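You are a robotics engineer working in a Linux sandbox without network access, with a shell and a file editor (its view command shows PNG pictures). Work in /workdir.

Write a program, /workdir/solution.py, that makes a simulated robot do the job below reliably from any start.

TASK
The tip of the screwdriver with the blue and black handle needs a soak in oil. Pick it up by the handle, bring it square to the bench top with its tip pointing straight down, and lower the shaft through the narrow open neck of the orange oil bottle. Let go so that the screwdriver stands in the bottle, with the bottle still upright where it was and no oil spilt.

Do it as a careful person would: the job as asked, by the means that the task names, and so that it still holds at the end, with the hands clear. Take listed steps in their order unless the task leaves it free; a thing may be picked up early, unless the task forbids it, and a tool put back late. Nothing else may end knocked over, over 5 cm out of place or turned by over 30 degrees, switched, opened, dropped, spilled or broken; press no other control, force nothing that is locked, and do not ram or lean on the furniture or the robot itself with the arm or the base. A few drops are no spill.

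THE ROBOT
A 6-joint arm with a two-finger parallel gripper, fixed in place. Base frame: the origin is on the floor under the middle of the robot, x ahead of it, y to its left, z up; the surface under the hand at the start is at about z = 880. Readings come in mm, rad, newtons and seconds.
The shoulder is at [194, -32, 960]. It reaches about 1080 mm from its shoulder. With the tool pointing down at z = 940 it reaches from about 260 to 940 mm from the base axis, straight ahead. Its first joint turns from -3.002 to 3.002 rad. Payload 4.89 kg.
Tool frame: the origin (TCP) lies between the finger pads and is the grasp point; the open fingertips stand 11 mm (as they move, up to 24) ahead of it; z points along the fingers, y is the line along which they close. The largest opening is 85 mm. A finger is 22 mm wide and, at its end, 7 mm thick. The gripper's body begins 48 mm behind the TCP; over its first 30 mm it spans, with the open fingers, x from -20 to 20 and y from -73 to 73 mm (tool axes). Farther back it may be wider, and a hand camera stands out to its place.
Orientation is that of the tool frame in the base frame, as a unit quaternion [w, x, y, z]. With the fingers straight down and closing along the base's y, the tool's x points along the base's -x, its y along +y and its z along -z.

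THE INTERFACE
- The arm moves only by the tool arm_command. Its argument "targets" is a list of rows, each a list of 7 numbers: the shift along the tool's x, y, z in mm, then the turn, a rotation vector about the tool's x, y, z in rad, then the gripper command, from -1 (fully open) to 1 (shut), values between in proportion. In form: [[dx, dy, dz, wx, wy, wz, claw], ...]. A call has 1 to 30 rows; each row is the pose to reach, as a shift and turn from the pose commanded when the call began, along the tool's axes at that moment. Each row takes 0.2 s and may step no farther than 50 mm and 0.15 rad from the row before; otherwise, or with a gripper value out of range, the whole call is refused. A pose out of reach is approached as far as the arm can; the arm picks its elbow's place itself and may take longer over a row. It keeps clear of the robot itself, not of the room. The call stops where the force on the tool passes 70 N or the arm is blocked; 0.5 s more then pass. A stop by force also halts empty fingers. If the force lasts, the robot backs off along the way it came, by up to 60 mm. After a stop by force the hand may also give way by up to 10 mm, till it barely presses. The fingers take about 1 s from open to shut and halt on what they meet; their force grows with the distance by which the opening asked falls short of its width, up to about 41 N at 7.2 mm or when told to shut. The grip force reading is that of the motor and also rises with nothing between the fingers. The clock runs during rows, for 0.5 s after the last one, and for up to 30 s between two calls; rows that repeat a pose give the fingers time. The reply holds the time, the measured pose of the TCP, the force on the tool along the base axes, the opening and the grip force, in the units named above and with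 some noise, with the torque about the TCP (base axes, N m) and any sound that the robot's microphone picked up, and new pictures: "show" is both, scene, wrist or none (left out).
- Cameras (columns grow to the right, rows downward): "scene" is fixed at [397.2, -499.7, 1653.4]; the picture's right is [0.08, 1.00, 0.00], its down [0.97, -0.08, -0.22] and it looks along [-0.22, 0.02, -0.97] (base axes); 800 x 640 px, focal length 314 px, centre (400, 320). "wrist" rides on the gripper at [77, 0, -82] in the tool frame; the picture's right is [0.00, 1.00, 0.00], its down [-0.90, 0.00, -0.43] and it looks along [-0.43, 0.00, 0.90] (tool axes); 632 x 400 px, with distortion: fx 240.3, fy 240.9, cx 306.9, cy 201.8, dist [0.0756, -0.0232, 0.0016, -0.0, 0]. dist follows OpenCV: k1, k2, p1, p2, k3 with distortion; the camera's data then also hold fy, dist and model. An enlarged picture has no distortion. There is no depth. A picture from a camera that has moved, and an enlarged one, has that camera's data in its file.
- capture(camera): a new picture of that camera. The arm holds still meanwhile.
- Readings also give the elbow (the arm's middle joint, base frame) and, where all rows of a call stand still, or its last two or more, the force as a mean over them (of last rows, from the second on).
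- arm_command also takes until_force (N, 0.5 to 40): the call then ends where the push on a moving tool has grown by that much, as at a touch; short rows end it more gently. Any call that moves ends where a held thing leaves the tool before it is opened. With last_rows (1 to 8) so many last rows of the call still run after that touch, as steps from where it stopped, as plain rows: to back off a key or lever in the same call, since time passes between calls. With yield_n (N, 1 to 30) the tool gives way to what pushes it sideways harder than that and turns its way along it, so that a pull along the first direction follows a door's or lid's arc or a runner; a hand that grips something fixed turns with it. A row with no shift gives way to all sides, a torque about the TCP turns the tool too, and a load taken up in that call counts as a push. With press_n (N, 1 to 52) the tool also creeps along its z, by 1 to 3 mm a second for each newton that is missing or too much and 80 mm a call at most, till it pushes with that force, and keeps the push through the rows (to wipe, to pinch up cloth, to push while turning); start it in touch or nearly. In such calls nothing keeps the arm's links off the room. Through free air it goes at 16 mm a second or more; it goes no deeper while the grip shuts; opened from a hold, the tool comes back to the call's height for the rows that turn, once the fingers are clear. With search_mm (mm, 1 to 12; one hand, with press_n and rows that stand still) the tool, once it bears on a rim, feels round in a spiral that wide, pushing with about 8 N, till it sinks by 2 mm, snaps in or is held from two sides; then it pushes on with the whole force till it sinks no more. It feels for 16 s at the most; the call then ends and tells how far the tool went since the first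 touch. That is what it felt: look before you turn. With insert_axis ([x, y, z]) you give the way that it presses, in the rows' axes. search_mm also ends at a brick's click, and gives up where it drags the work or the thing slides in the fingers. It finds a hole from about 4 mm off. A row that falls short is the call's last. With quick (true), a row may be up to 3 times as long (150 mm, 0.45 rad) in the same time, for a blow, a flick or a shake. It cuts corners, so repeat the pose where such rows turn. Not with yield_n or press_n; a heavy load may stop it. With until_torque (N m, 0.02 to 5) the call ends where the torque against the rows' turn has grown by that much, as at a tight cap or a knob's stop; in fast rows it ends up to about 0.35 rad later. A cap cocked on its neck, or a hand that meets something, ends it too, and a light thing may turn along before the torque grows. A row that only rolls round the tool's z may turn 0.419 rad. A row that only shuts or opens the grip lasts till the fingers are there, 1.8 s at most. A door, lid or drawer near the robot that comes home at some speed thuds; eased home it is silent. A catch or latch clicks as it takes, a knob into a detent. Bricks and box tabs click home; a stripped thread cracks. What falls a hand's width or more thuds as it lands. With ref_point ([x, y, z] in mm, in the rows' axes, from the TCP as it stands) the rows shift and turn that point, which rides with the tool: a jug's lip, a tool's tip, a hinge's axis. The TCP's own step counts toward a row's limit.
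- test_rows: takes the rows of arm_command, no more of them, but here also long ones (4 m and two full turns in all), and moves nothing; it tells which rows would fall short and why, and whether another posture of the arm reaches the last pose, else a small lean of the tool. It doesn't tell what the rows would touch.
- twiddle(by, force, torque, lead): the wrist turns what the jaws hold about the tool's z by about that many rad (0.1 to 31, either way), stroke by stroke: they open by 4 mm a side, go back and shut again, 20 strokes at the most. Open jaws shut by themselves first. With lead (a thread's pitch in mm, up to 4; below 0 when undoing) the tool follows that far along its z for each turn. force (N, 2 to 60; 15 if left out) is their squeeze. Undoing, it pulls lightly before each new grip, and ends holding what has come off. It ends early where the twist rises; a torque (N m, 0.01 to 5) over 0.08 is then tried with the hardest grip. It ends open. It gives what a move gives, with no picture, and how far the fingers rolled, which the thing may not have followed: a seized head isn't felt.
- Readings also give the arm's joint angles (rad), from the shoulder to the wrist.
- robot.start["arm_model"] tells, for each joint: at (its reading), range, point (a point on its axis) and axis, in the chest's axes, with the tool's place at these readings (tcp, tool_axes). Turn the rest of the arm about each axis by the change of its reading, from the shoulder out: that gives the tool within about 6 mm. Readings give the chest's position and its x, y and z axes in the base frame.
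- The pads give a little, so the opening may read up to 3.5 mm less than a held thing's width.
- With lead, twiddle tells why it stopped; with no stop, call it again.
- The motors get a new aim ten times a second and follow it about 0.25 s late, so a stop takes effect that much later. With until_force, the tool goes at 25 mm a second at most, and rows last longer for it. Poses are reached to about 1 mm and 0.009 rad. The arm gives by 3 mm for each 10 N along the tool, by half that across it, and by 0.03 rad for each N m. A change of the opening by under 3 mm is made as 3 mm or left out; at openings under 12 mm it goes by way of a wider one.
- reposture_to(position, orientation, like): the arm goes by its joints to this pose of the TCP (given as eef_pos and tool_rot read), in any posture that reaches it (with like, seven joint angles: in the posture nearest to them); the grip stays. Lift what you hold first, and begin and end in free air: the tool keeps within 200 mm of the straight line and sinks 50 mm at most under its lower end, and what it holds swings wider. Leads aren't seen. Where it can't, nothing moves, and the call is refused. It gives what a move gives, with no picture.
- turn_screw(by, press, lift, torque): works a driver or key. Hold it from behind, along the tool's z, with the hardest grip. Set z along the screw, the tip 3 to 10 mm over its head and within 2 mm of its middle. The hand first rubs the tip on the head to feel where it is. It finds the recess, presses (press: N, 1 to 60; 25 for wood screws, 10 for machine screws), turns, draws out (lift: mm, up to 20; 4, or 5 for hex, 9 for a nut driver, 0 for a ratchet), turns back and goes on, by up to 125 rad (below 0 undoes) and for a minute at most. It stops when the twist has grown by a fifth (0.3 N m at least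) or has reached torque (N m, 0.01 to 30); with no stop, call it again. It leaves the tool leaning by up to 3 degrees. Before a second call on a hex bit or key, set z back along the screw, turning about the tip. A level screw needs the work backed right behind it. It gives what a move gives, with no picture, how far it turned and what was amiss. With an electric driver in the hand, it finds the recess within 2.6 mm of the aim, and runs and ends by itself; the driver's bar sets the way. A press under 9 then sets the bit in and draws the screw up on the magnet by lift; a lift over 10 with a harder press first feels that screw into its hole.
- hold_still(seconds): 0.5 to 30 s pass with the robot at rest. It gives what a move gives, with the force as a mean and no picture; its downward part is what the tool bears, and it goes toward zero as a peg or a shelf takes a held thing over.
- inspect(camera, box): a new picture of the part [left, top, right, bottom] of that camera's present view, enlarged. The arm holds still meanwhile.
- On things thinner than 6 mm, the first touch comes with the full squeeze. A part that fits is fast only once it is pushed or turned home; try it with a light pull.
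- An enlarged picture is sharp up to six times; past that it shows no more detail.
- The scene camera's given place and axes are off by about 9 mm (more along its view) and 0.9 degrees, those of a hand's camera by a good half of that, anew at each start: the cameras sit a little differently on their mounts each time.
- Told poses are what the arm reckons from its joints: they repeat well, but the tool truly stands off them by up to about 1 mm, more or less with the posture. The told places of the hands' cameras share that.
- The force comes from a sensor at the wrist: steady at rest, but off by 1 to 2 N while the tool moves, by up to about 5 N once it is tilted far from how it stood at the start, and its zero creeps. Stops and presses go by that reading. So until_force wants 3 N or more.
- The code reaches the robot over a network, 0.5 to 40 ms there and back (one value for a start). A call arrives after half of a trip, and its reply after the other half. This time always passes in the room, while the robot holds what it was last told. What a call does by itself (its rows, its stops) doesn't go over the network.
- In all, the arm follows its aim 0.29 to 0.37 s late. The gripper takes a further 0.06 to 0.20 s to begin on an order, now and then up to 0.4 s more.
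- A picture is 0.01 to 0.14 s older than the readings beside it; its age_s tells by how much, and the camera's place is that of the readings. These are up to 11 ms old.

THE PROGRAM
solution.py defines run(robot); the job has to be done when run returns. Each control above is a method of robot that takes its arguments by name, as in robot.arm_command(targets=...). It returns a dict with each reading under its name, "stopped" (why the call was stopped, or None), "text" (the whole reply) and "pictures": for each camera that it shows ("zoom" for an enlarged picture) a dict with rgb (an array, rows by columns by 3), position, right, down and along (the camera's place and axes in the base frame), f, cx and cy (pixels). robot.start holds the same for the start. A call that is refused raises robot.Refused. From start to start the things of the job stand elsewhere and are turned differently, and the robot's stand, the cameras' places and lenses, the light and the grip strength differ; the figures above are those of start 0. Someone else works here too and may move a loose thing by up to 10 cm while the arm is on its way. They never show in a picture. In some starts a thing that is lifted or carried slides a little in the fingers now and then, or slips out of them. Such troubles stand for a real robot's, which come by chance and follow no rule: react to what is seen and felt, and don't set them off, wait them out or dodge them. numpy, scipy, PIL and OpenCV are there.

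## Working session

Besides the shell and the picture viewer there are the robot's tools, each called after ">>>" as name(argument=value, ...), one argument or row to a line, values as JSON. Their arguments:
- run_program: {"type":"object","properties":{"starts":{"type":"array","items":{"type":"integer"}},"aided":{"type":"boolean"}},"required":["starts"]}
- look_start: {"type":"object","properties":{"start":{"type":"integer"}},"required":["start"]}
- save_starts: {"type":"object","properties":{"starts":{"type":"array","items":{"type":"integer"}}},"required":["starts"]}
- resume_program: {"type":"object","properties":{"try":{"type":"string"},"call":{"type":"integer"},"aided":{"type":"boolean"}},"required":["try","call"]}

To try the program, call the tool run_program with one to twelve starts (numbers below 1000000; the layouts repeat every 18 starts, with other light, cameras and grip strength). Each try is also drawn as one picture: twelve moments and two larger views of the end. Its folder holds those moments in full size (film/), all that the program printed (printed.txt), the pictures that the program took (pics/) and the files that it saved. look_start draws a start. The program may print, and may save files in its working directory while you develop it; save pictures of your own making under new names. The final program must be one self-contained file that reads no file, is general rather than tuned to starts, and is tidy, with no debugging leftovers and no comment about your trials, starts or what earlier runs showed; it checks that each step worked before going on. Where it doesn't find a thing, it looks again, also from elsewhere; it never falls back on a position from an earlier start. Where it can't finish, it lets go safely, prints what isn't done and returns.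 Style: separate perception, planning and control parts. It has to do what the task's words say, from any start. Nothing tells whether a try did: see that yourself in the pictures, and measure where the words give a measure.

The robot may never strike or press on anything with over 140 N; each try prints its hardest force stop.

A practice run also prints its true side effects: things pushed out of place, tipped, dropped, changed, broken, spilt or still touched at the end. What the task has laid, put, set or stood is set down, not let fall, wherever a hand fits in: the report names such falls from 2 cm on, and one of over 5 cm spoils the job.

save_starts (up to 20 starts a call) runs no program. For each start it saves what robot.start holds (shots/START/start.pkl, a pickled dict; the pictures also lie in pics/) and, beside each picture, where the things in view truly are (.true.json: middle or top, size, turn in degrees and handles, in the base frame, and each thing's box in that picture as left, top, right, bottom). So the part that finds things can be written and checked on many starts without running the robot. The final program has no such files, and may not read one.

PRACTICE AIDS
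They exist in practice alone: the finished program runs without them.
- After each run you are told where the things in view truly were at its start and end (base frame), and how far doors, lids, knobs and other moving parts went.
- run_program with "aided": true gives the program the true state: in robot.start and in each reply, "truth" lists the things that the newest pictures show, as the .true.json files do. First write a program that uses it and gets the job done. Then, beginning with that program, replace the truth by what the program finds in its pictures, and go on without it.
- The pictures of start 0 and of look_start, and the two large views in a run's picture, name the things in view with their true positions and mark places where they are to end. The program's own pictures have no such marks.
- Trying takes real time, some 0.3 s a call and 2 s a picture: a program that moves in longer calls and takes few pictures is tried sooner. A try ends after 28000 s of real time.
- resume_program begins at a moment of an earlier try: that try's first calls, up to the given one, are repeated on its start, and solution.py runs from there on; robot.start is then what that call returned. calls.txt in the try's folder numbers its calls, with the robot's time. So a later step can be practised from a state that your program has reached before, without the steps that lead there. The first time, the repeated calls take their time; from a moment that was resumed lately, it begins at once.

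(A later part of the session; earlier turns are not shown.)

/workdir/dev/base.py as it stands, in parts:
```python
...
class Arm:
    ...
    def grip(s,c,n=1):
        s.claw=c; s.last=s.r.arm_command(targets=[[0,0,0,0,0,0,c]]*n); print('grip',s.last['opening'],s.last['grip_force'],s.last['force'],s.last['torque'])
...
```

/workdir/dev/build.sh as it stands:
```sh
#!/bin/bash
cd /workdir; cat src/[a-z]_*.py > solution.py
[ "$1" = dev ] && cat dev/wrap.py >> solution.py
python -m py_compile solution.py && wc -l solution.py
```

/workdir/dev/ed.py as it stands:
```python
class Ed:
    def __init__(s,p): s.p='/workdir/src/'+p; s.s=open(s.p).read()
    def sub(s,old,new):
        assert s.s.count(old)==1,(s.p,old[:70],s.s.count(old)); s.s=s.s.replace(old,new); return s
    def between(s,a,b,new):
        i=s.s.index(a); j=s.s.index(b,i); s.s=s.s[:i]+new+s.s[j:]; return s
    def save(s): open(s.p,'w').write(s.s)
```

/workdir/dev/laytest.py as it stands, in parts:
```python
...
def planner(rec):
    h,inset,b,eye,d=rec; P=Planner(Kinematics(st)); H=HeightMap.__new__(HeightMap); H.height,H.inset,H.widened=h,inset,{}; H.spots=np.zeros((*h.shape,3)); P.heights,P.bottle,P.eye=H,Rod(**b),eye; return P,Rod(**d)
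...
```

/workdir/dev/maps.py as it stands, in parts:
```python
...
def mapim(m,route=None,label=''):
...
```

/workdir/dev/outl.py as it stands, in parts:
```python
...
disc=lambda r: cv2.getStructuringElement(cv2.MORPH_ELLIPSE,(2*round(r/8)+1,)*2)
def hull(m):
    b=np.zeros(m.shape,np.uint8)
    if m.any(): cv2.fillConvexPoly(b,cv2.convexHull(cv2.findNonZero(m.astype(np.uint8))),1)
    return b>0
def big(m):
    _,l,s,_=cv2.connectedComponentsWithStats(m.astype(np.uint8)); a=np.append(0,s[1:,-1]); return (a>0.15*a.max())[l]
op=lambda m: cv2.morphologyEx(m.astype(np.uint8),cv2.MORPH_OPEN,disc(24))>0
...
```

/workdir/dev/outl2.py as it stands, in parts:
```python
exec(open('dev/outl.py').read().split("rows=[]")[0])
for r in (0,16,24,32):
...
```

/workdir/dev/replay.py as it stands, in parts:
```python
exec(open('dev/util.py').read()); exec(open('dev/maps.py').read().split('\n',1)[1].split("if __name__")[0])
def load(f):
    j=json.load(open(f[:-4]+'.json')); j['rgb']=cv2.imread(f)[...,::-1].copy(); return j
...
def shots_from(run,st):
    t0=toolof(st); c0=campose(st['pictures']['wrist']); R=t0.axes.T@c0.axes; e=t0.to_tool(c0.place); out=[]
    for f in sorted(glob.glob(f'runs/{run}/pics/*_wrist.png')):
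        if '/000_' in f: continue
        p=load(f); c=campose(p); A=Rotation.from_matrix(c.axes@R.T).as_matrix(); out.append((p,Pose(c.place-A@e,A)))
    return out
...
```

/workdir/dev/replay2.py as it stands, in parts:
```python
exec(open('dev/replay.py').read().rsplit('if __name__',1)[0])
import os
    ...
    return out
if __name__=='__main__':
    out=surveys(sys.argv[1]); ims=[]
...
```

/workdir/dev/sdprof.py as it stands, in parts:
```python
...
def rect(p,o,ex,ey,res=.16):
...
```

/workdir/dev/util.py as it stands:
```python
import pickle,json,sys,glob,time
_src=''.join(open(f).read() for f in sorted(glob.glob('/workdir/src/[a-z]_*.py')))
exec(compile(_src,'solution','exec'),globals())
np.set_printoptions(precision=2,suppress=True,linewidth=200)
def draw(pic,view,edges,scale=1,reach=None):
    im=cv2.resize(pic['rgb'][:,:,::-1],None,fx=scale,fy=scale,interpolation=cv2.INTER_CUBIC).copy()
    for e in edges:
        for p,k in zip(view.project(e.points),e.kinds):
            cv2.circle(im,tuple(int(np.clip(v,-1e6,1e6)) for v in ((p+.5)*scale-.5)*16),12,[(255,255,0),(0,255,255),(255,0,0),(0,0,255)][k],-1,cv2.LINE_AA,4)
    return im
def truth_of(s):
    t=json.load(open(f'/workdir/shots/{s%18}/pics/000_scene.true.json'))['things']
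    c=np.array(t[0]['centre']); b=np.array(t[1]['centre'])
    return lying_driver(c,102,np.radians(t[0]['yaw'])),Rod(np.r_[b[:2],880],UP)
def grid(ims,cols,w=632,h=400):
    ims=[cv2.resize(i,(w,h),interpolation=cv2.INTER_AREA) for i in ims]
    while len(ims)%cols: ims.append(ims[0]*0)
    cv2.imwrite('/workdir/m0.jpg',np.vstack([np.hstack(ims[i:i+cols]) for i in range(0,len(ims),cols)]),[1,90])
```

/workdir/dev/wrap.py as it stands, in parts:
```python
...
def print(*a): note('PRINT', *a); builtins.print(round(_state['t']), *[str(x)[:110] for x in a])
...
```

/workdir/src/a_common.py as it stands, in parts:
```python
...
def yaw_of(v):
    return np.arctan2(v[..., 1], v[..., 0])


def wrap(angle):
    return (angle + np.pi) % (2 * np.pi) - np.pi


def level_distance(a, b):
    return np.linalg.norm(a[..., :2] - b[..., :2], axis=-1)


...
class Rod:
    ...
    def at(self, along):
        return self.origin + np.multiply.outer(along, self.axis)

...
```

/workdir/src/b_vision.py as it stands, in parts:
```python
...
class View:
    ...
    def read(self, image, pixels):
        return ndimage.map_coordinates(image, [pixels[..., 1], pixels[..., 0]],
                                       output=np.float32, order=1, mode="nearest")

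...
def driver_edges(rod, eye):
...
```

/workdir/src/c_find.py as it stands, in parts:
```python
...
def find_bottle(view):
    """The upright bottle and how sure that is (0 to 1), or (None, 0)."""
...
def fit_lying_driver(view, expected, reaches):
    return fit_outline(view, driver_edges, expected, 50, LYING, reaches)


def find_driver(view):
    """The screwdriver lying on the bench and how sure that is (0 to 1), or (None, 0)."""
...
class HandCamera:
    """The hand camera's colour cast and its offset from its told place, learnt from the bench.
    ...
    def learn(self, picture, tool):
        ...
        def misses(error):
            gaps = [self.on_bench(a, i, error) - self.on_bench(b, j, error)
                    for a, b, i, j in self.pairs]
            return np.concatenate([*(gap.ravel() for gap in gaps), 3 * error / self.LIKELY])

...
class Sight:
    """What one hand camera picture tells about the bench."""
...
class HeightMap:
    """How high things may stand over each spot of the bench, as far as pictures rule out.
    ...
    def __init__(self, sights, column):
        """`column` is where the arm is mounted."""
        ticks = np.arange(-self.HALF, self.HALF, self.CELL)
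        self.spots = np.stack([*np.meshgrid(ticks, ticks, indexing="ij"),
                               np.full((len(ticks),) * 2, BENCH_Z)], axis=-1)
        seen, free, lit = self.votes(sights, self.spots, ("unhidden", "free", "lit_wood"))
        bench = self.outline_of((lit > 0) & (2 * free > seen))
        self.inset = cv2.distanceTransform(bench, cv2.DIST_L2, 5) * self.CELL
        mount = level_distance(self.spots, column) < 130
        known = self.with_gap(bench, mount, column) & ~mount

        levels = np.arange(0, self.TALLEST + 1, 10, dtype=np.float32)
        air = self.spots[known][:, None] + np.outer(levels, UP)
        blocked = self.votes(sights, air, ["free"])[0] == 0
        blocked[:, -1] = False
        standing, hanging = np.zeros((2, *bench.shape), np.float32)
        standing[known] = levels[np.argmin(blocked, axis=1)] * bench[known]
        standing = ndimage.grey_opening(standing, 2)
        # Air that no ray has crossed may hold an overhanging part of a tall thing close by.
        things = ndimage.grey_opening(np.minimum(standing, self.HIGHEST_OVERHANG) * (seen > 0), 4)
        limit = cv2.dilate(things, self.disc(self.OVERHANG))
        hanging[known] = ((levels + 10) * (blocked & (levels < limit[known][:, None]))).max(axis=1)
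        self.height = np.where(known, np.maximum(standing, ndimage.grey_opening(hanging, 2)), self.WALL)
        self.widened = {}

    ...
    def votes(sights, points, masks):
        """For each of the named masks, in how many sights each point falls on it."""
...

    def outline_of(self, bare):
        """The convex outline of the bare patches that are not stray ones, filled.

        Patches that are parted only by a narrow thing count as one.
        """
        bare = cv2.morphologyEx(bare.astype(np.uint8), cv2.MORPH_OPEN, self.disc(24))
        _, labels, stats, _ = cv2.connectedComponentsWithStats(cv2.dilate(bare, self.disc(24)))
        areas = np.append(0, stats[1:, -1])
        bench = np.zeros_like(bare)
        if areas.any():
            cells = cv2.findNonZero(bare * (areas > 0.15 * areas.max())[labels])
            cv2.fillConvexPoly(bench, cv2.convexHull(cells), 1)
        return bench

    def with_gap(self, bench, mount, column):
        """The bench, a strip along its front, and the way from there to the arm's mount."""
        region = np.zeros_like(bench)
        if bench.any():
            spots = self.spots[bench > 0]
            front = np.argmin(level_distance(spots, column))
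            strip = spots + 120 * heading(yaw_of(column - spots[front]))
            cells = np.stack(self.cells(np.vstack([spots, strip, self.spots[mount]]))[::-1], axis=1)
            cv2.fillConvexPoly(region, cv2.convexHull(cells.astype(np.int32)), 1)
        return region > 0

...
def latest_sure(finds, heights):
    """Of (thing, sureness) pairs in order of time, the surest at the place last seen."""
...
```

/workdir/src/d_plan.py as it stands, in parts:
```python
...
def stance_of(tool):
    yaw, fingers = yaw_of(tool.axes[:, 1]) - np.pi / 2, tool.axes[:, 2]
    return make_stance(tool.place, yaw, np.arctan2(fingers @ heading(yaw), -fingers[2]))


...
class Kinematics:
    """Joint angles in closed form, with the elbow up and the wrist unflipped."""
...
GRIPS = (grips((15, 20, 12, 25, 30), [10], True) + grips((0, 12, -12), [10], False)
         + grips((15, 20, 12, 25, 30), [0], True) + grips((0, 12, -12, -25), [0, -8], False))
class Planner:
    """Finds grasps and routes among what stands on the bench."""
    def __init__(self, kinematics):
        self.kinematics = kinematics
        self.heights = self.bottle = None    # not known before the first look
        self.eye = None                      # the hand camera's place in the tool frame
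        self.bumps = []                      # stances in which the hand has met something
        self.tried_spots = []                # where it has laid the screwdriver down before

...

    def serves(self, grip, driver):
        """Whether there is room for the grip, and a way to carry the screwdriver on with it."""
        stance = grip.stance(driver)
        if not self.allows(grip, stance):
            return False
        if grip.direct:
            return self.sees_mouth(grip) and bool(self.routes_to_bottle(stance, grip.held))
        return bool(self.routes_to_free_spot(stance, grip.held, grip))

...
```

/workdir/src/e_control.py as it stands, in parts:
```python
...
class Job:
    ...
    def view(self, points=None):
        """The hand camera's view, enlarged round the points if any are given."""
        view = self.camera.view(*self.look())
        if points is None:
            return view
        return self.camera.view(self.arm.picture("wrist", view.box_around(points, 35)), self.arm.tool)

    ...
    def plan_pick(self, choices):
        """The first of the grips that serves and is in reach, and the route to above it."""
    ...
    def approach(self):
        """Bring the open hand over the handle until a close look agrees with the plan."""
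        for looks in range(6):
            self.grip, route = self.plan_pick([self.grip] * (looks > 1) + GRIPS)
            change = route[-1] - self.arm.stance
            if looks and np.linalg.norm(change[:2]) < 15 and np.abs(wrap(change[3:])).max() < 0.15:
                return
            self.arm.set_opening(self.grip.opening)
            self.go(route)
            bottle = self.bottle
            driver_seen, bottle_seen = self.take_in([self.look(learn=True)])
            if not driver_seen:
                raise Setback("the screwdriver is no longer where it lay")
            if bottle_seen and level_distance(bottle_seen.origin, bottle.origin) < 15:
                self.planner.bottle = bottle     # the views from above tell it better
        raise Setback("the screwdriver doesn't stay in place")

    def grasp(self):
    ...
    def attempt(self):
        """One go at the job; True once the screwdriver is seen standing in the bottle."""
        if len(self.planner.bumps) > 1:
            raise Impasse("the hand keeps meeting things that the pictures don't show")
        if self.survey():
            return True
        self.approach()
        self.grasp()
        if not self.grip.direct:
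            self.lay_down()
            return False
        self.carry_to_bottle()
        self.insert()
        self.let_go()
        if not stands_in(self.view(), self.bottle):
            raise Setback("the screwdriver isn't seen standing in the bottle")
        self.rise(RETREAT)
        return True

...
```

View /workdir/runs/029_start567901/film.png

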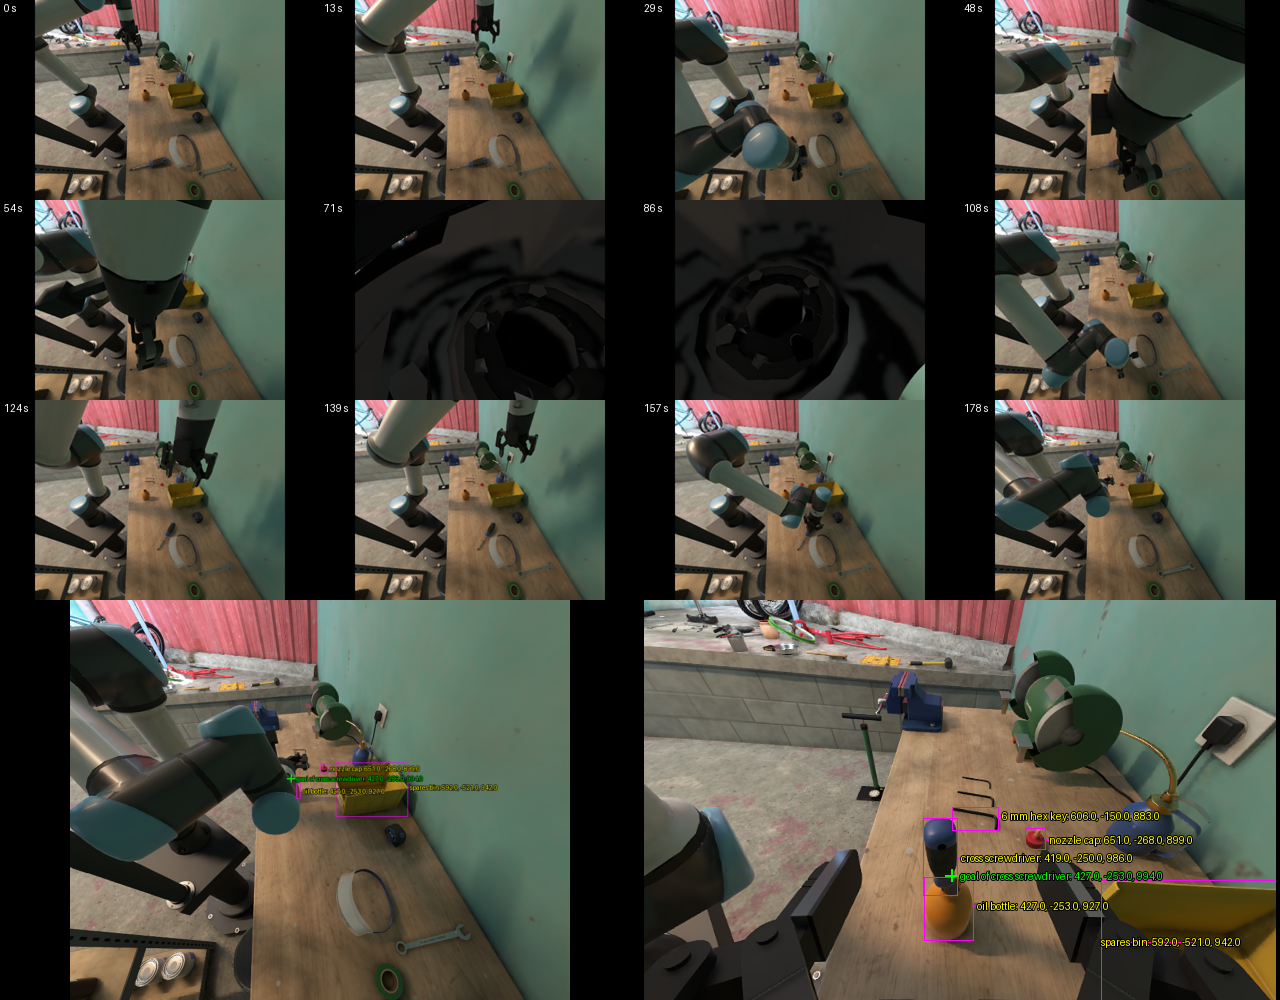

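```bash
cd /workdir && cat > dev/r3.py <<'EOF'
exec(open('dev/replay.py').read().rsplit('if __name__',1)[0])
import os
run='029_start567901'; st=pickle.load(open('shots/1/start.pkl','rb')); shots=shots_from(run,st)
nums=[int(os.path.basename(f)[:3]) for f in sorted(glob.glob(f'runs/{run}/pics/*_wrist.png'))][1:]
cam=HandCamera()
for sh in shots[:6]: cam.learn(*sh)
print(cam.error[:3],np.degrees(cam.error[3:]))
V=dict(zip(nums,[cam.view(*s) for s in shots])); F={n:(find_driver(v),find_bottle(v)) for n,v in V.items() if n<115}
for n,(d,b) in F.items(): print(n,stance_of(V[n].tool),d[0] and (d[0].at(46.),round(np.degrees(yaw_of(d[0].axis)))),round(float(d[1]),2))
ims=[]
def state(ns):
    S=[Sight(V[n],F[n][0][0],F[n][1][0]) for n in ns]; P=Planner(Kinematics(st)); H=HeightMap(S,P.kinematics.column)
    d,b=(latest_sure(f,H) for f in zip(*[F[n] for n in ns])); P.heights,P.bottle,P.eye=H,b,V[1].eye
    print(ns[-1],[(round(np.degrees(g.lean)),g.opening,g.margin,g.direct,g.backward) for g in GRIPS if P.serves(g,d)][:4])
    ims.append(mapim(dict(height=H.height,inset=H.inset,driver=vars(d),bottle=vars(b)),None,str(ns[-1]))[:400,:456]); return P,d
P,d=state(nums[:7]); state(nums[:8]); state(nums[11:18]); state(nums[11:22])
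d=F[36][0][0] or F[33][0][0]
for n in (28,33,36,40):
    seen,sup=fit_lying_driver(V[n],d,(8,6,4,3)); print(n,seen.at(46.),sup)
    ims.append(draw(shots[nums.index(n)][0],V[n],[driver_edges(seen,V[n].place)]))
grid(ims,4,470,340)
EOF
python3 dev/r3.py
```

```text
[-0.23  0.95  1.05] [0.24 0.48 0.16]
1 [ 474.62 -159.02 1245.42    0.     -0.  ] None 0.0
5 [  97.25 -565.42 1310.28   -0.7    -0.21] (array([ 100.62, -611.98,  894.54]), 136) 0.99
9 [ 249.17 -393.73 1309.88   -1.13   -0.2 ] (array([ 100.59, -610.82,  894.79]), 136) 0.99
12 [ 406.34 -236.06 1310.65   -1.4    -0.21] None 0.0
16 [ 560.39 -344.32 1311.63   -2.8    -0.21] (array([ 100.44, -610.98,  894.62]), 137) 0.98
19 [ 333.37 -578.35 1311.     -3.33   -0.2 ] (array([ 100.76, -611.02,  894.79]), 137) 0.95
22 [ 105.   -679.63 1309.54   -3.7    -0.2 ] (array([ 100.49, -611.79,  894.52]), 136) 0.97
28 [ 100.69 -608.49 1036.49   -0.76    0.2 ] (array([ 101.44, -612.69,  894.07]), 137) 0.89
33 [ 100.85 -612.1  1035.94   -3.9     0.26] (array([ 101.19, -611.75,  894.94]), 137) 0.94
36 [ 101.1  -612.07  946.17   -3.9     0.26] (array([ 100.83, -611.49,  894.54]), 136) 0.75
40 [ 101.96 -611.65  905.73   -3.9     0.26] None 0.0
44 [ 100.34 -612.41 1296.27   -3.89    0.26] (array([  99.87, -611.68,  894.47]), 137) 0.96
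49 [  96.73 -570.44 1310.07   -0.71   -0.2 ] (array([ 100.91, -612.03,  894.58]), 136) 0.98
52 [ 245.4  -394.35 1309.41   -1.13   -0.2 ] (array([ 101.52, -610.47,  894.84]), 136) 0.98
55 [ 405.73 -238.1  1309.45   -1.41   -0.2 ] None 0.0
59 [ 559.12 -343.95 1311.34   -2.81   -0.2 ] (array([ 100.51, -610.88,  894.62]), 137) 0.98
63 [ 332.57 -576.99 1309.92   -3.33   -0.2 ] (array([ 100.7 , -610.96,  894.76]), 137) 0.97
66 [ 105.6  -677.41 1309.12   -3.7    -0.2 ] (array([ 100.82, -611.45,  894.53]), 136) 0.98
70 [ 106.11 -677.2  1309.37   -3.7    -0.2 ] (array([ 100.94, -611.29,  894.52]), 136) 0.96
73 [ 101.78 -611.04 1309.8    -3.7    -0.21] (array([ 100.76, -611.56,  894.59]), 136) 0.97
77 [  98.7  -579.6  1310.79   -0.44   -0.14] (array([ 101.26, -611.97,  894.56]), 137) 0.99
81 [ 102.06 -611.21 1310.14   -2.71   -0.2 ] (array([ 100.75, -611.91,  894.63]), 136) 0.98
86 [ 100.49 -611.75 1034.29   -0.76    0.  ] (array([ 101.38, -612.7 ,  893.91]), 137) 0.93
91 [ 100.57 -613.4  1033.51   -3.9     0.  ] (array([ 100.92, -611.5 ,  893.95]), 137) 0.91
94 [ 101.65 -612.24  943.98   -3.9    -0.  ] (array([ 101.73, -612.14,  894.93]), 136) 0.93
98 [ 101.13 -611.5   903.59   -3.89   -0.  ] (array([ 102.12, -612.3 ,  895.28]), 136) 0.91
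110 [ 299.75 -572.02 1310.14   -3.15   -0.  ] (array([ 301.56, -572.01,  894.4 ]), 180) 0.96
114 [ 285.29 -534.26 1310.01   -0.37   -0.2 ] (array([ 301.25, -572.26,  894.42]), -179) 0.96
22 [(12, 62, 10, False, True), (12, 48, 10, False, True), (0, 62, 0, False, True), (12, 62, 0, False, True)]
28 [(15, 62, 10, True, False), (20, 62, 10, True, False), (15, 48, 10, True, False), (20, 48, 10, True, False)]
66 []
81 [(0, 62, 0, False, True), (0, 48, 0, False, True), (0, 62, -8, False, True), (12, 62, -8, False, True)]
28 [ 101.58 -612.84  893.61] 0.8778849783193582
33 [ 101.04 -611.61  894.52] 0.9349743287054763
36 [ 100.52 -611.17  894.13] 0.7510567452101147
40 [ 102.01 -612.46  895.15] 0.3992034891601626
```

View /workdir/m0.jpg

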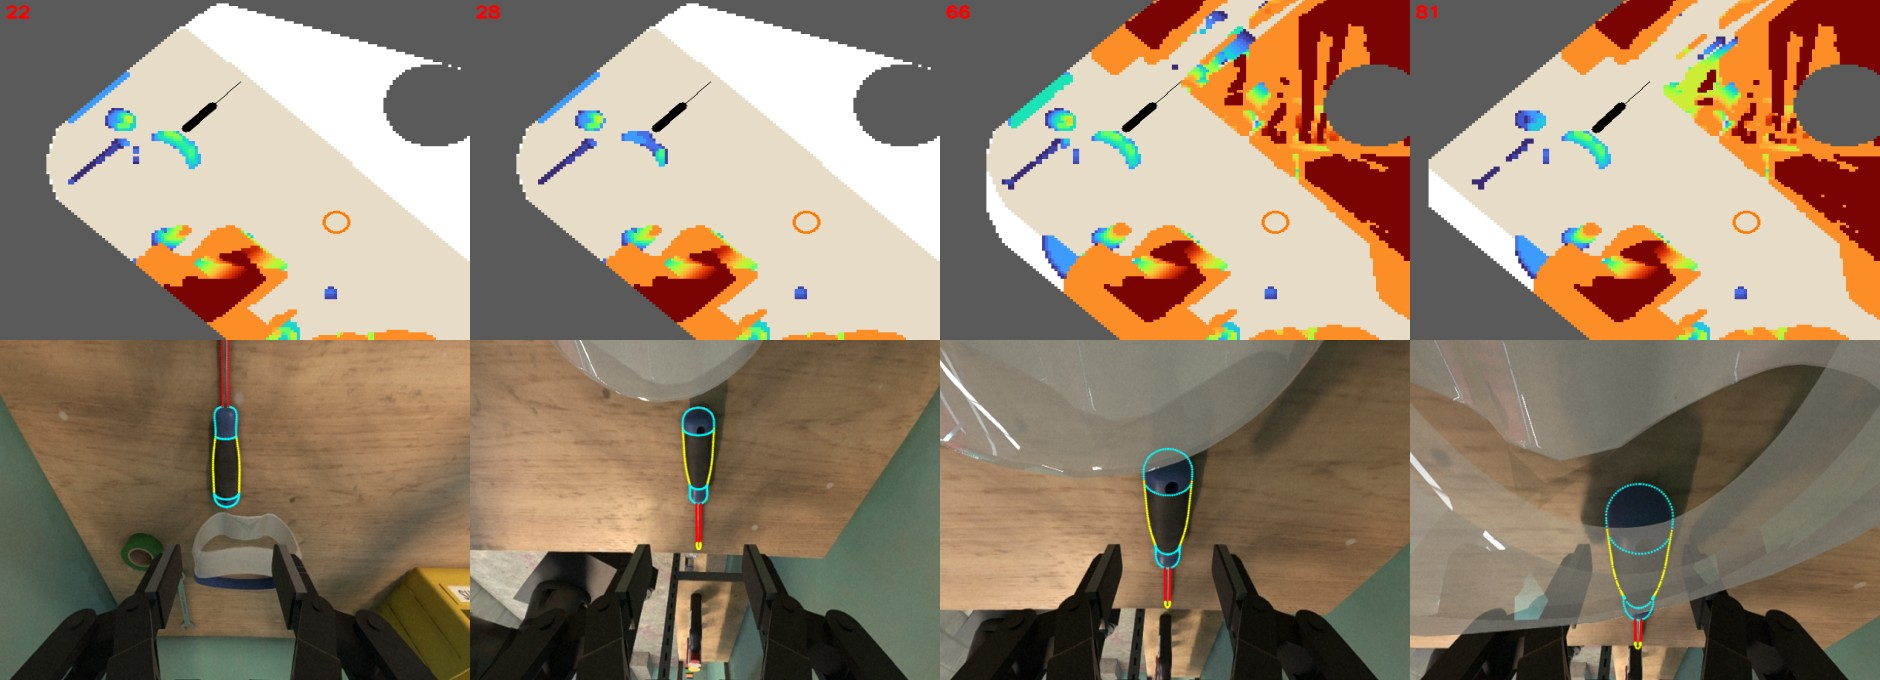

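```bash
cd /workdir && cat > dev/votes2.py <<'EOF'
exec(open('dev/replay.py').read().rsplit('if __name__',1)[0])
import os
part=int(sys.argv[1])
runs=sorted(os.path.basename(r) for r in glob.glob(sys.argv[2]))
os.makedirs('dev/votes2',exist_ok=True)
for run in runs[part::2]:
    if os.path.exists(f'dev/votes2/{run}.pkl'): continue
    s=int(run.split('start')[1]); tr=f'runs/{run}/trace.pkl'
    st=pickle.load(open(tr,'rb'))[0] if os.path.exists(tr) else pickle.load(open(f'shots/{s%18}/start.pkl','rb'))
    shots=shots_from(run,st); nums=[int(os.path.basename(f)[:3]) for f in sorted(glob.glob(f'runs/{run}/pics/*_wrist.png'))][1:]
    scenes=[int(os.path.basename(f)[:3]) for f in sorted(glob.glob(f'runs/{run}/pics/*_scene.png'))][1:]
    cam=HandCamera()
    for sh in shots[:6]: cam.learn(*sh)
    H=HeightMap.__new__(HeightMap); t=np.arange(-1280,1280,8.0); spots=np.stack([*np.meshgrid(t,t,indexing='ij'),np.full((320,320),880.)],axis=-1); out=[]
    for a,b in zip(scenes,scenes[1:]+[9999]):
        mine=[sh for n,sh in zip(nums,shots) if a-1<=n<b-1]; k=next((i for i,sh in enumerate(mine) if sh[1].place[2]<990),len(mine)); per=[]
        for sh in mine[:k]:
            v=cam.view(*sh); per.append(H.votes([Sight(v,find_driver(v)[0],find_bottle(v)[0])],spots,("unhidden","free","lit_wood"))>0)
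        out.append(np.packbits(np.array(per),axis=-1))
    pickle.dump(dict(surveys=out,layout=s%18),open(f'dev/votes2/{run}.pkl','wb'))
EOF
export OMP_NUM_THREADS=1; (timeout 560 python3 dev/votes2.py 0 'runs/02[0-9]_*' & timeout 560 python3 dev/votes2.py 1 'runs/02[0-9]_*'; wait); ls dev/votes2 | wc -l; ls -d runs/02[0-9]_* | wc -l
```

```text
101
101
```

```bash
cd /workdir && cat > dev/outl3.py <<'EOF'
exec(open('dev/outl.py').read().split("D={")[0])
cases=[]
for f in sorted(glob.glob('dev/votes2/*.pkl')):
    d=pickle.load(open(f,'rb'))
    for k,p in enumerate(d['surveys']):
        c=np.cumsum(np.unpackbits(p,axis=-1).astype('i1'),axis=0,dtype='i1')
        for n in range(min(7,len(c)),len(c)+1): cases.append((os.path.basename(f)[:-4]+f':{k}:{n}',d['layout'],c[n-1].astype(int)))
def depth(h):
    (_,_),(a,b),_=cv2.minAreaRect(cv2.findNonZero(h.astype(np.uint8))); return min(a,b)*8
def dil(r):
    def f(seen,free,lit):
        bare=op((2*free>seen)&(lit>0)); return hull(big(cv2.dilate(bare.astype(np.uint8),disc(r)))&bare)
    return f
def viafree(seen,free,lit):
    clear=2*free>seen; return hull(big(op(clear))&op(clear&(lit>0)))
def show(sel,fs):
    ims=[]
    for name,_,(seen,free,lit) in sel:
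        im=np.zeros((*seen.shape,3),np.uint8); im[seen>0]=50; im[2*free>seen]=130; im[(2*free>seen)&(lit>0)]=220; im[(2*free>seen)&(lit>0)&(free<2)]=(150,200,255)
        im=cv2.resize(im,None,fx=3,fy=3,interpolation=cv2.INTER_NEAREST)
        for f,c,w in zip(fs[::-1],[(255,100,0),(0,200,0),(0,0,255)],(7,4,1)):
            cs,_=cv2.findContours(f(seen,free,lit).astype(np.uint8),cv2.RETR_EXTERNAL,cv2.CHAIN_APPROX_SIMPLE); cv2.drawContours(im,[c_*3+1 for c_ in cs],-1,c,w)
        im=im[230:960,30:800].copy(); cv2.putText(im,name,(5,30),0,1,(0,255,255),2); ims.append(im)
    grid(ims,4,440,417)
if __name__=='__main__':
    print(len(cases)); bad=set()
    for name,f in (('old',dil(0)),('free',viafree),('d8',dil(8)),('d16',dil(16)),('d24',dil(24))):
        D=np.array([depth(f(*c[2])) for c in cases]); ix=np.flatnonzero(D>650); bad|=set(ix)
        print(name,[(cases[i][0][4:],int(D[i])) for i in ix])
    sel={cases[i][0].rsplit(':',1)[0]:cases[i] for i in sorted(bad,reverse=True)}
    show(list(sel.values())[:8],[dil(0),viafree,dil(24)])
EOF
python3 dev/outl3.py
```

```text
444
old []
free []
d8 []
d16 [('start567901:1:7', 1159), ('start567901:1:8', 1159), ('start567901:1:9', 1159), ('start567901:1:10', 1159)]
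d24 [('start567901:1:7', 1159), ('start567901:1:8', 1159), ('start567901:1:9', 1159), ('start567901:1:10', 1159), ('start567901:1:11', 1346), ('start567901:1:12', 1346), ('start567901:1:13', 1346)]
```

View /workdir/m0.jpg

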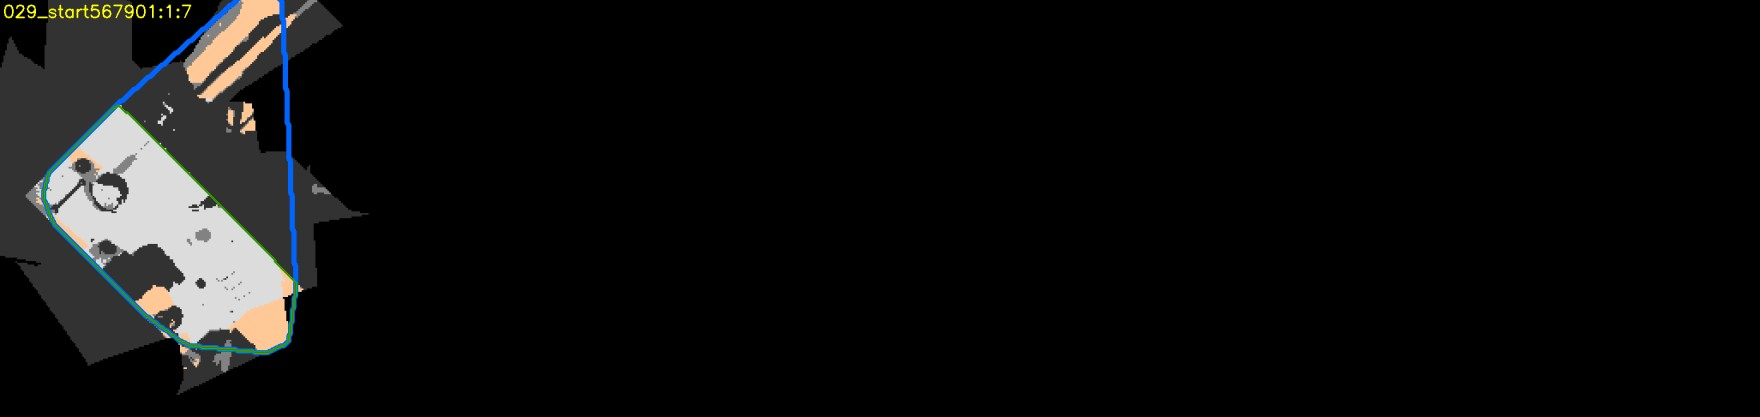

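```bash
cd /workdir && cat > dev/outl4.py <<'EOF'
exec(open('dev/outl3.py').read().rsplit("if __name__",1)[0])
def best(r):
    def f(seen,free,lit):
        bare=op((2*free>seen)&(lit>0)); n,l=cv2.connectedComponents(cv2.dilate(bare.astype(np.uint8),disc(r)))
        score=np.bincount(l[bare],lit[bare],n); f.ratio=np.sort(score)[-2]/score.max(); return hull(bare&(l==score.argmax()))
    return f
for r in (16,24):
    f=best(r); out=[]
    for c in cases:
        h=f(*c[2]); o=dil(0)(*c[2]); out.append((depth(h),(o&~h).sum(),f.ratio))
    out=np.array(out); print(r,'max depth',out[:,0].max(),'cells lost against the old outline',np.sort(out[:,1])[-5:],'runner-up share',np.sort(out[:,2])[-5:])
# nearest approach of any off-bench patch to the bench
G=[]
for c in cases:
    seen,free,lit=c[2]; bare=op((2*free>seen)&(lit>0)); h=best(24)(*c[2]); rect=cv2.boxPoints(cv2.minAreaRect(cv2.findNonZero(h.astype(np.uint8))))
    m=np.zeros(h.shape,np.uint8); cv2.fillConvexPoly(m,rect.astype(np.int32),1); dist=cv2.distanceTransform(1-m,cv2.DIST_L2,5)*8
    off=bare&(dist>30); G.append((dist[off].min() if off.any() else 999,c[0]))
G.sort(); print(G[:12])
EOF
python3 dev/outl4.py
```

```text
16 max depth 633.567626953125 cells lost against the old outline [0. 0. 0. 0. 0.] runner-up share [0.04 0.04 0.05 0.05 0.06]
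24 max depth 633.567626953125 cells lost against the old outline [0. 0. 0. 0. 0.] runner-up share [0.04 0.04 0.05 0.05 0.06]
[(np.float32(33.6), '021_start51:3:5'), (np.float32(67.2), '027_start2016:4:8'), (np.float32(67.2), '027_start2016:4:9'), (np.float32(78.399994), '027_start2016:7:8'), (np.float32(89.59999), '027_start2016:2:8'), (np.float32(107.1504), '021_start54:1:1'), (np.float32(111.999985), '028_start2016:1:8'), (np.float32(140.77518), '021_start52:3:8'), (np.float32(185.57516), '021_start57:2:7'), (np.float32(185.57516), '021_start57:2:8'), (np.float32(207.97516), '021_start55:3:7'), (np.float32(207.97516), '021_start55:3:8')]
```

```bash
cd /workdir && python3 - <<'EOF'
exec(open('dev/ed.py').read())
Ed('c_find.py').sub('''self.outline_of((lit > 0) & (2 * free > seen))''','''self.outline_of(lit * (2 * free > seen))''').between('''    def outline_of(self''','''    def with_gap(''','''    def outline_of(self, sightings):
        """The filled convex outline of the patch of wood that has been sighted most.

        Patches that are parted only by a narrow thing count as one.
        """
        bare = cv2.morphologyEx((sightings > 0).astype(np.uint8), cv2.MORPH_OPEN, self.disc(24))
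        bench = np.zeros_like(bare)
        if bare.any():
            labels = cv2.connectedComponents(cv2.dilate(bare, self.disc(16)))[1]
            best = np.argmax(np.bincount(labels[bare > 0], sightings[bare > 0]))
            cv2.fillConvexPoly(bench, cv2.convexHull(cv2.findNonZero(bare * (labels == best))), 1)
        return bench

''').save()
Ed('d_plan.py').sub('''        self.tried_spots = []''','''        self.misses = []                     # stances in which a grasp has failed
        self.tried_spots = []''').sub('''    def serves(self, grip, driver):''','''    def grips_for(self, driver):
        """The grips in order of preference, putting back those from a side that has failed."""
        def demerits(grip):
            stance = grip.stance(driver)
            return (grip.margin < 0) + sum(level_distance(stance, miss) < 15
                                           and abs(wrap(stance[3] - miss[3])) < 0.3
                                           for miss in self.misses)

        return sorted(GRIPS, key=demerits)

    def serves(self, grip, driver):''').save()
Ed('e_control.py').sub('''            self.grip, route = self.plan_pick([self.grip] * (looks > 1) + GRIPS)
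''','''            choices = [self.grip] * (looks > 1) + self.planner.grips_for(self.driver)
            self.grip, route = self.plan_pick(choices)
''').sub('''        self.approach()
        self.grasp()
''','''        self.approach()
        try:
            self.grasp()
        except Setback:
            self.planner.misses.append(self.grip.stance(self.driver))
            raise
''').save()
EOF
cat >> dev/r3.py <<'EOF'
for ns in (nums[:8],nums[11:18]):
    P,d=state(ns); first=lambda:next((round(np.degrees(g.lean)),g.margin,g.direct,g.backward) for g in P.grips_for(d) if P.serves(g,d))
    print('first',first(), P.grips_for(d)==GRIPS); P.misses.append(GRIPS[0].stance(d)); print('after a miss',first())
EOF
python3 dev/r3.py | tail -14; python3 dev/replay.py | cut -c1-40,110-
```

```text
22 [(12, 62, 10, False, True), (12, 48, 10, False, True), (0, 62, 0, False, True), (12, 62, 0, False, True)]
28 [(15, 62, 10, True, False), (20, 62, 10, True, False), (15, 48, 10, True, False), (20, 48, 10, True, False)]
66 [(12, 62, 10, False, True), (12, 48, 10, False, True), (0, 62, 0, False, True), (12, 62, 0, False, True)]
81 [(12, 62, 10, False, True), (12, 48, 10, False, True), (0, 62, 0, False, True), (12, 62, 0, False, True)]
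28 [ 101.58 -612.84  893.61] 0.8778849783193582
33 [ 101.04 -611.61  894.52] 0.9349743287054763
36 [ 100.52 -611.17  894.13] 0.7510567452101147
40 [ 102.01 -612.46  895.15] 0.3992034891601626
28 [(15, 62, 10, True, False), (20, 62, 10, True, False), (15, 48, 10, True, False), (20, 48, 10, True, False)]
first (15, 10, True, False) True
after a miss (0, 10, False, True)
66 [(12, 62, 10, False, True), (12, 48, 10, False, True), (0, 62, 0, False, True), (12, 62, 0, False, True)]
first (12, 10, False, True) True
after a miss (12, 10, False, True)
7 [ 320.86 -614.88 1310.66   -3.38   -0. 0.62, 0.83, 0.82] [(15, 62, 10, True), (15, 48, 10, True), (0, 62, 10, False)] 42
8 [ 610.47   32.64 1310.77   -4.03   -0.0.81, 0.62, 0.83, 0.82, 0.79] [(15, 62, 10, True), (15, 48, 10, True), (0, 62, 10, False)] 42
9 [ 704.46 -190.41 1309.74   -2.49   -0..74, 0.81, 0.62, 0.83, 0.82, 0.79, 0.79] [(15, 62, 10, True), (15, 48, 10, True), (0, 62, 10, False)] 42
10 [ 480.31 -128.57 1308.92    0.9    -0.86, 0.74, 0.81, 0.62, 0.83, 0.82, 0.79, 0.79, 0.82] [(15, 62, 10, True), (15, 48, 10, True), (0, 62, 10, False)] 42
11 [ 385.29 -479.06 1310.54   -2.18   -072, 0.86, 0.74, 0.81, 0.62, 0.83, 0.82, 0.79, 0.79, 0.82, 0.74] [(15, 62, 10, True), (15, 48, 10, True), (0, 62, 10, False)] 42
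```

View /workdir/m0.jpg

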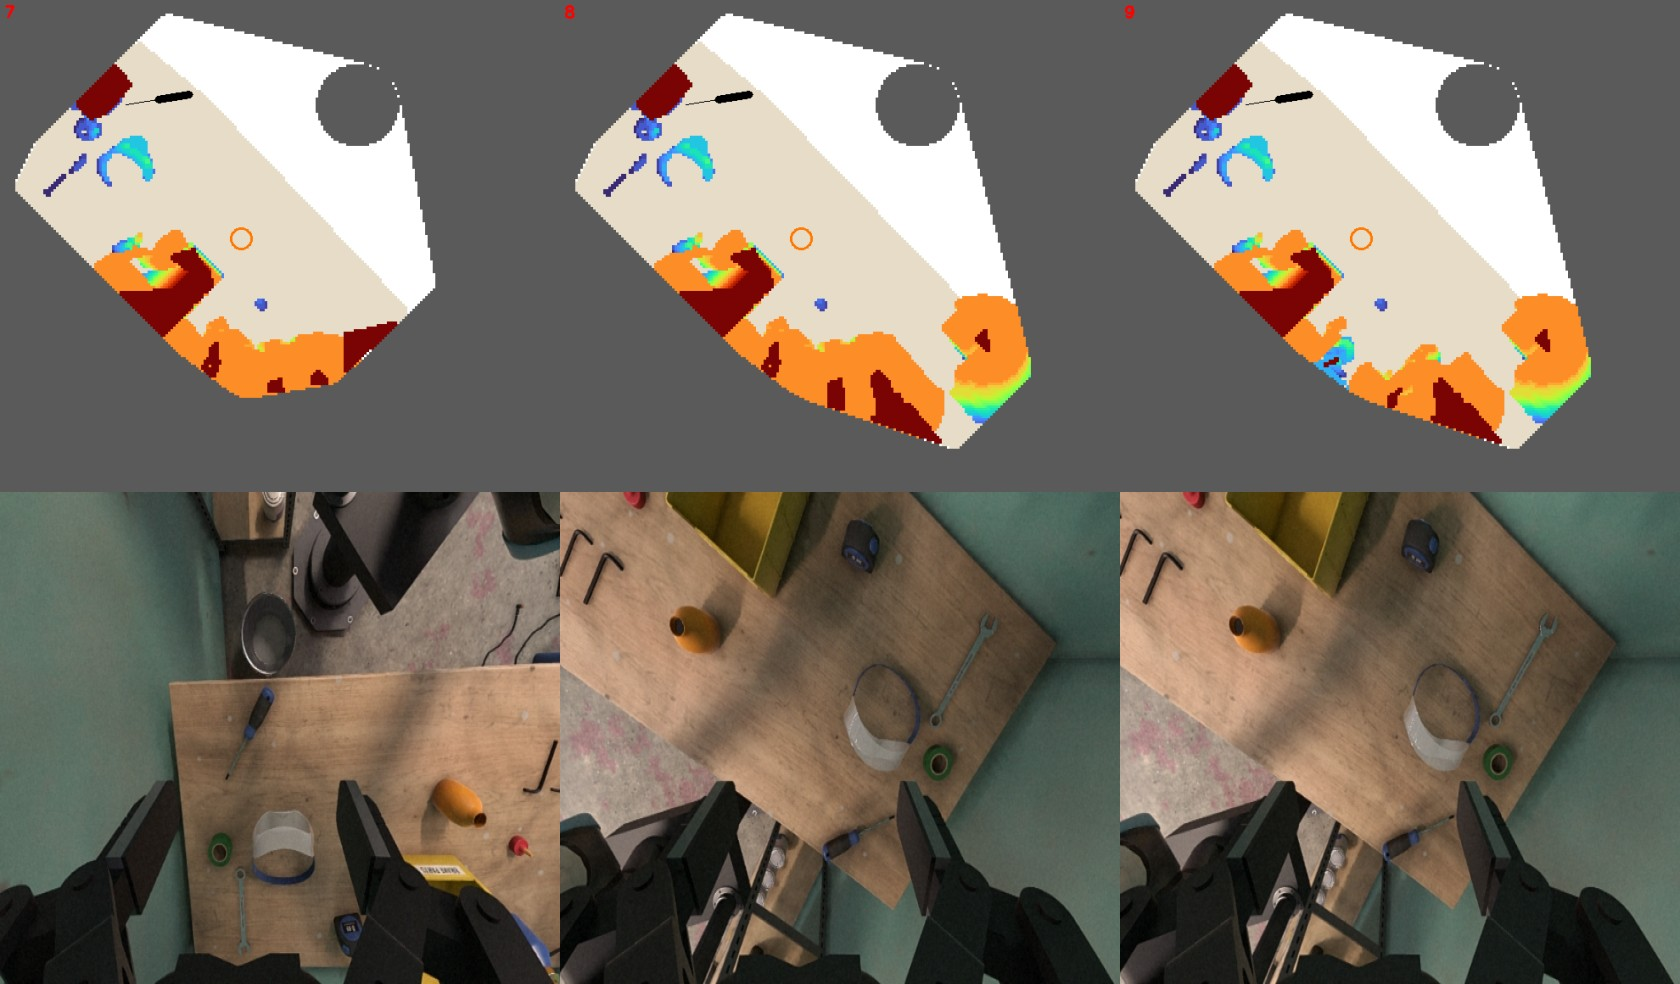

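```bash
cd /workdir && bash dev/build.sh && cp solution.py dev/final_v4.py && awk 'length>104' solution.py | wc -l
```

```text
1547 solution.py
0
```

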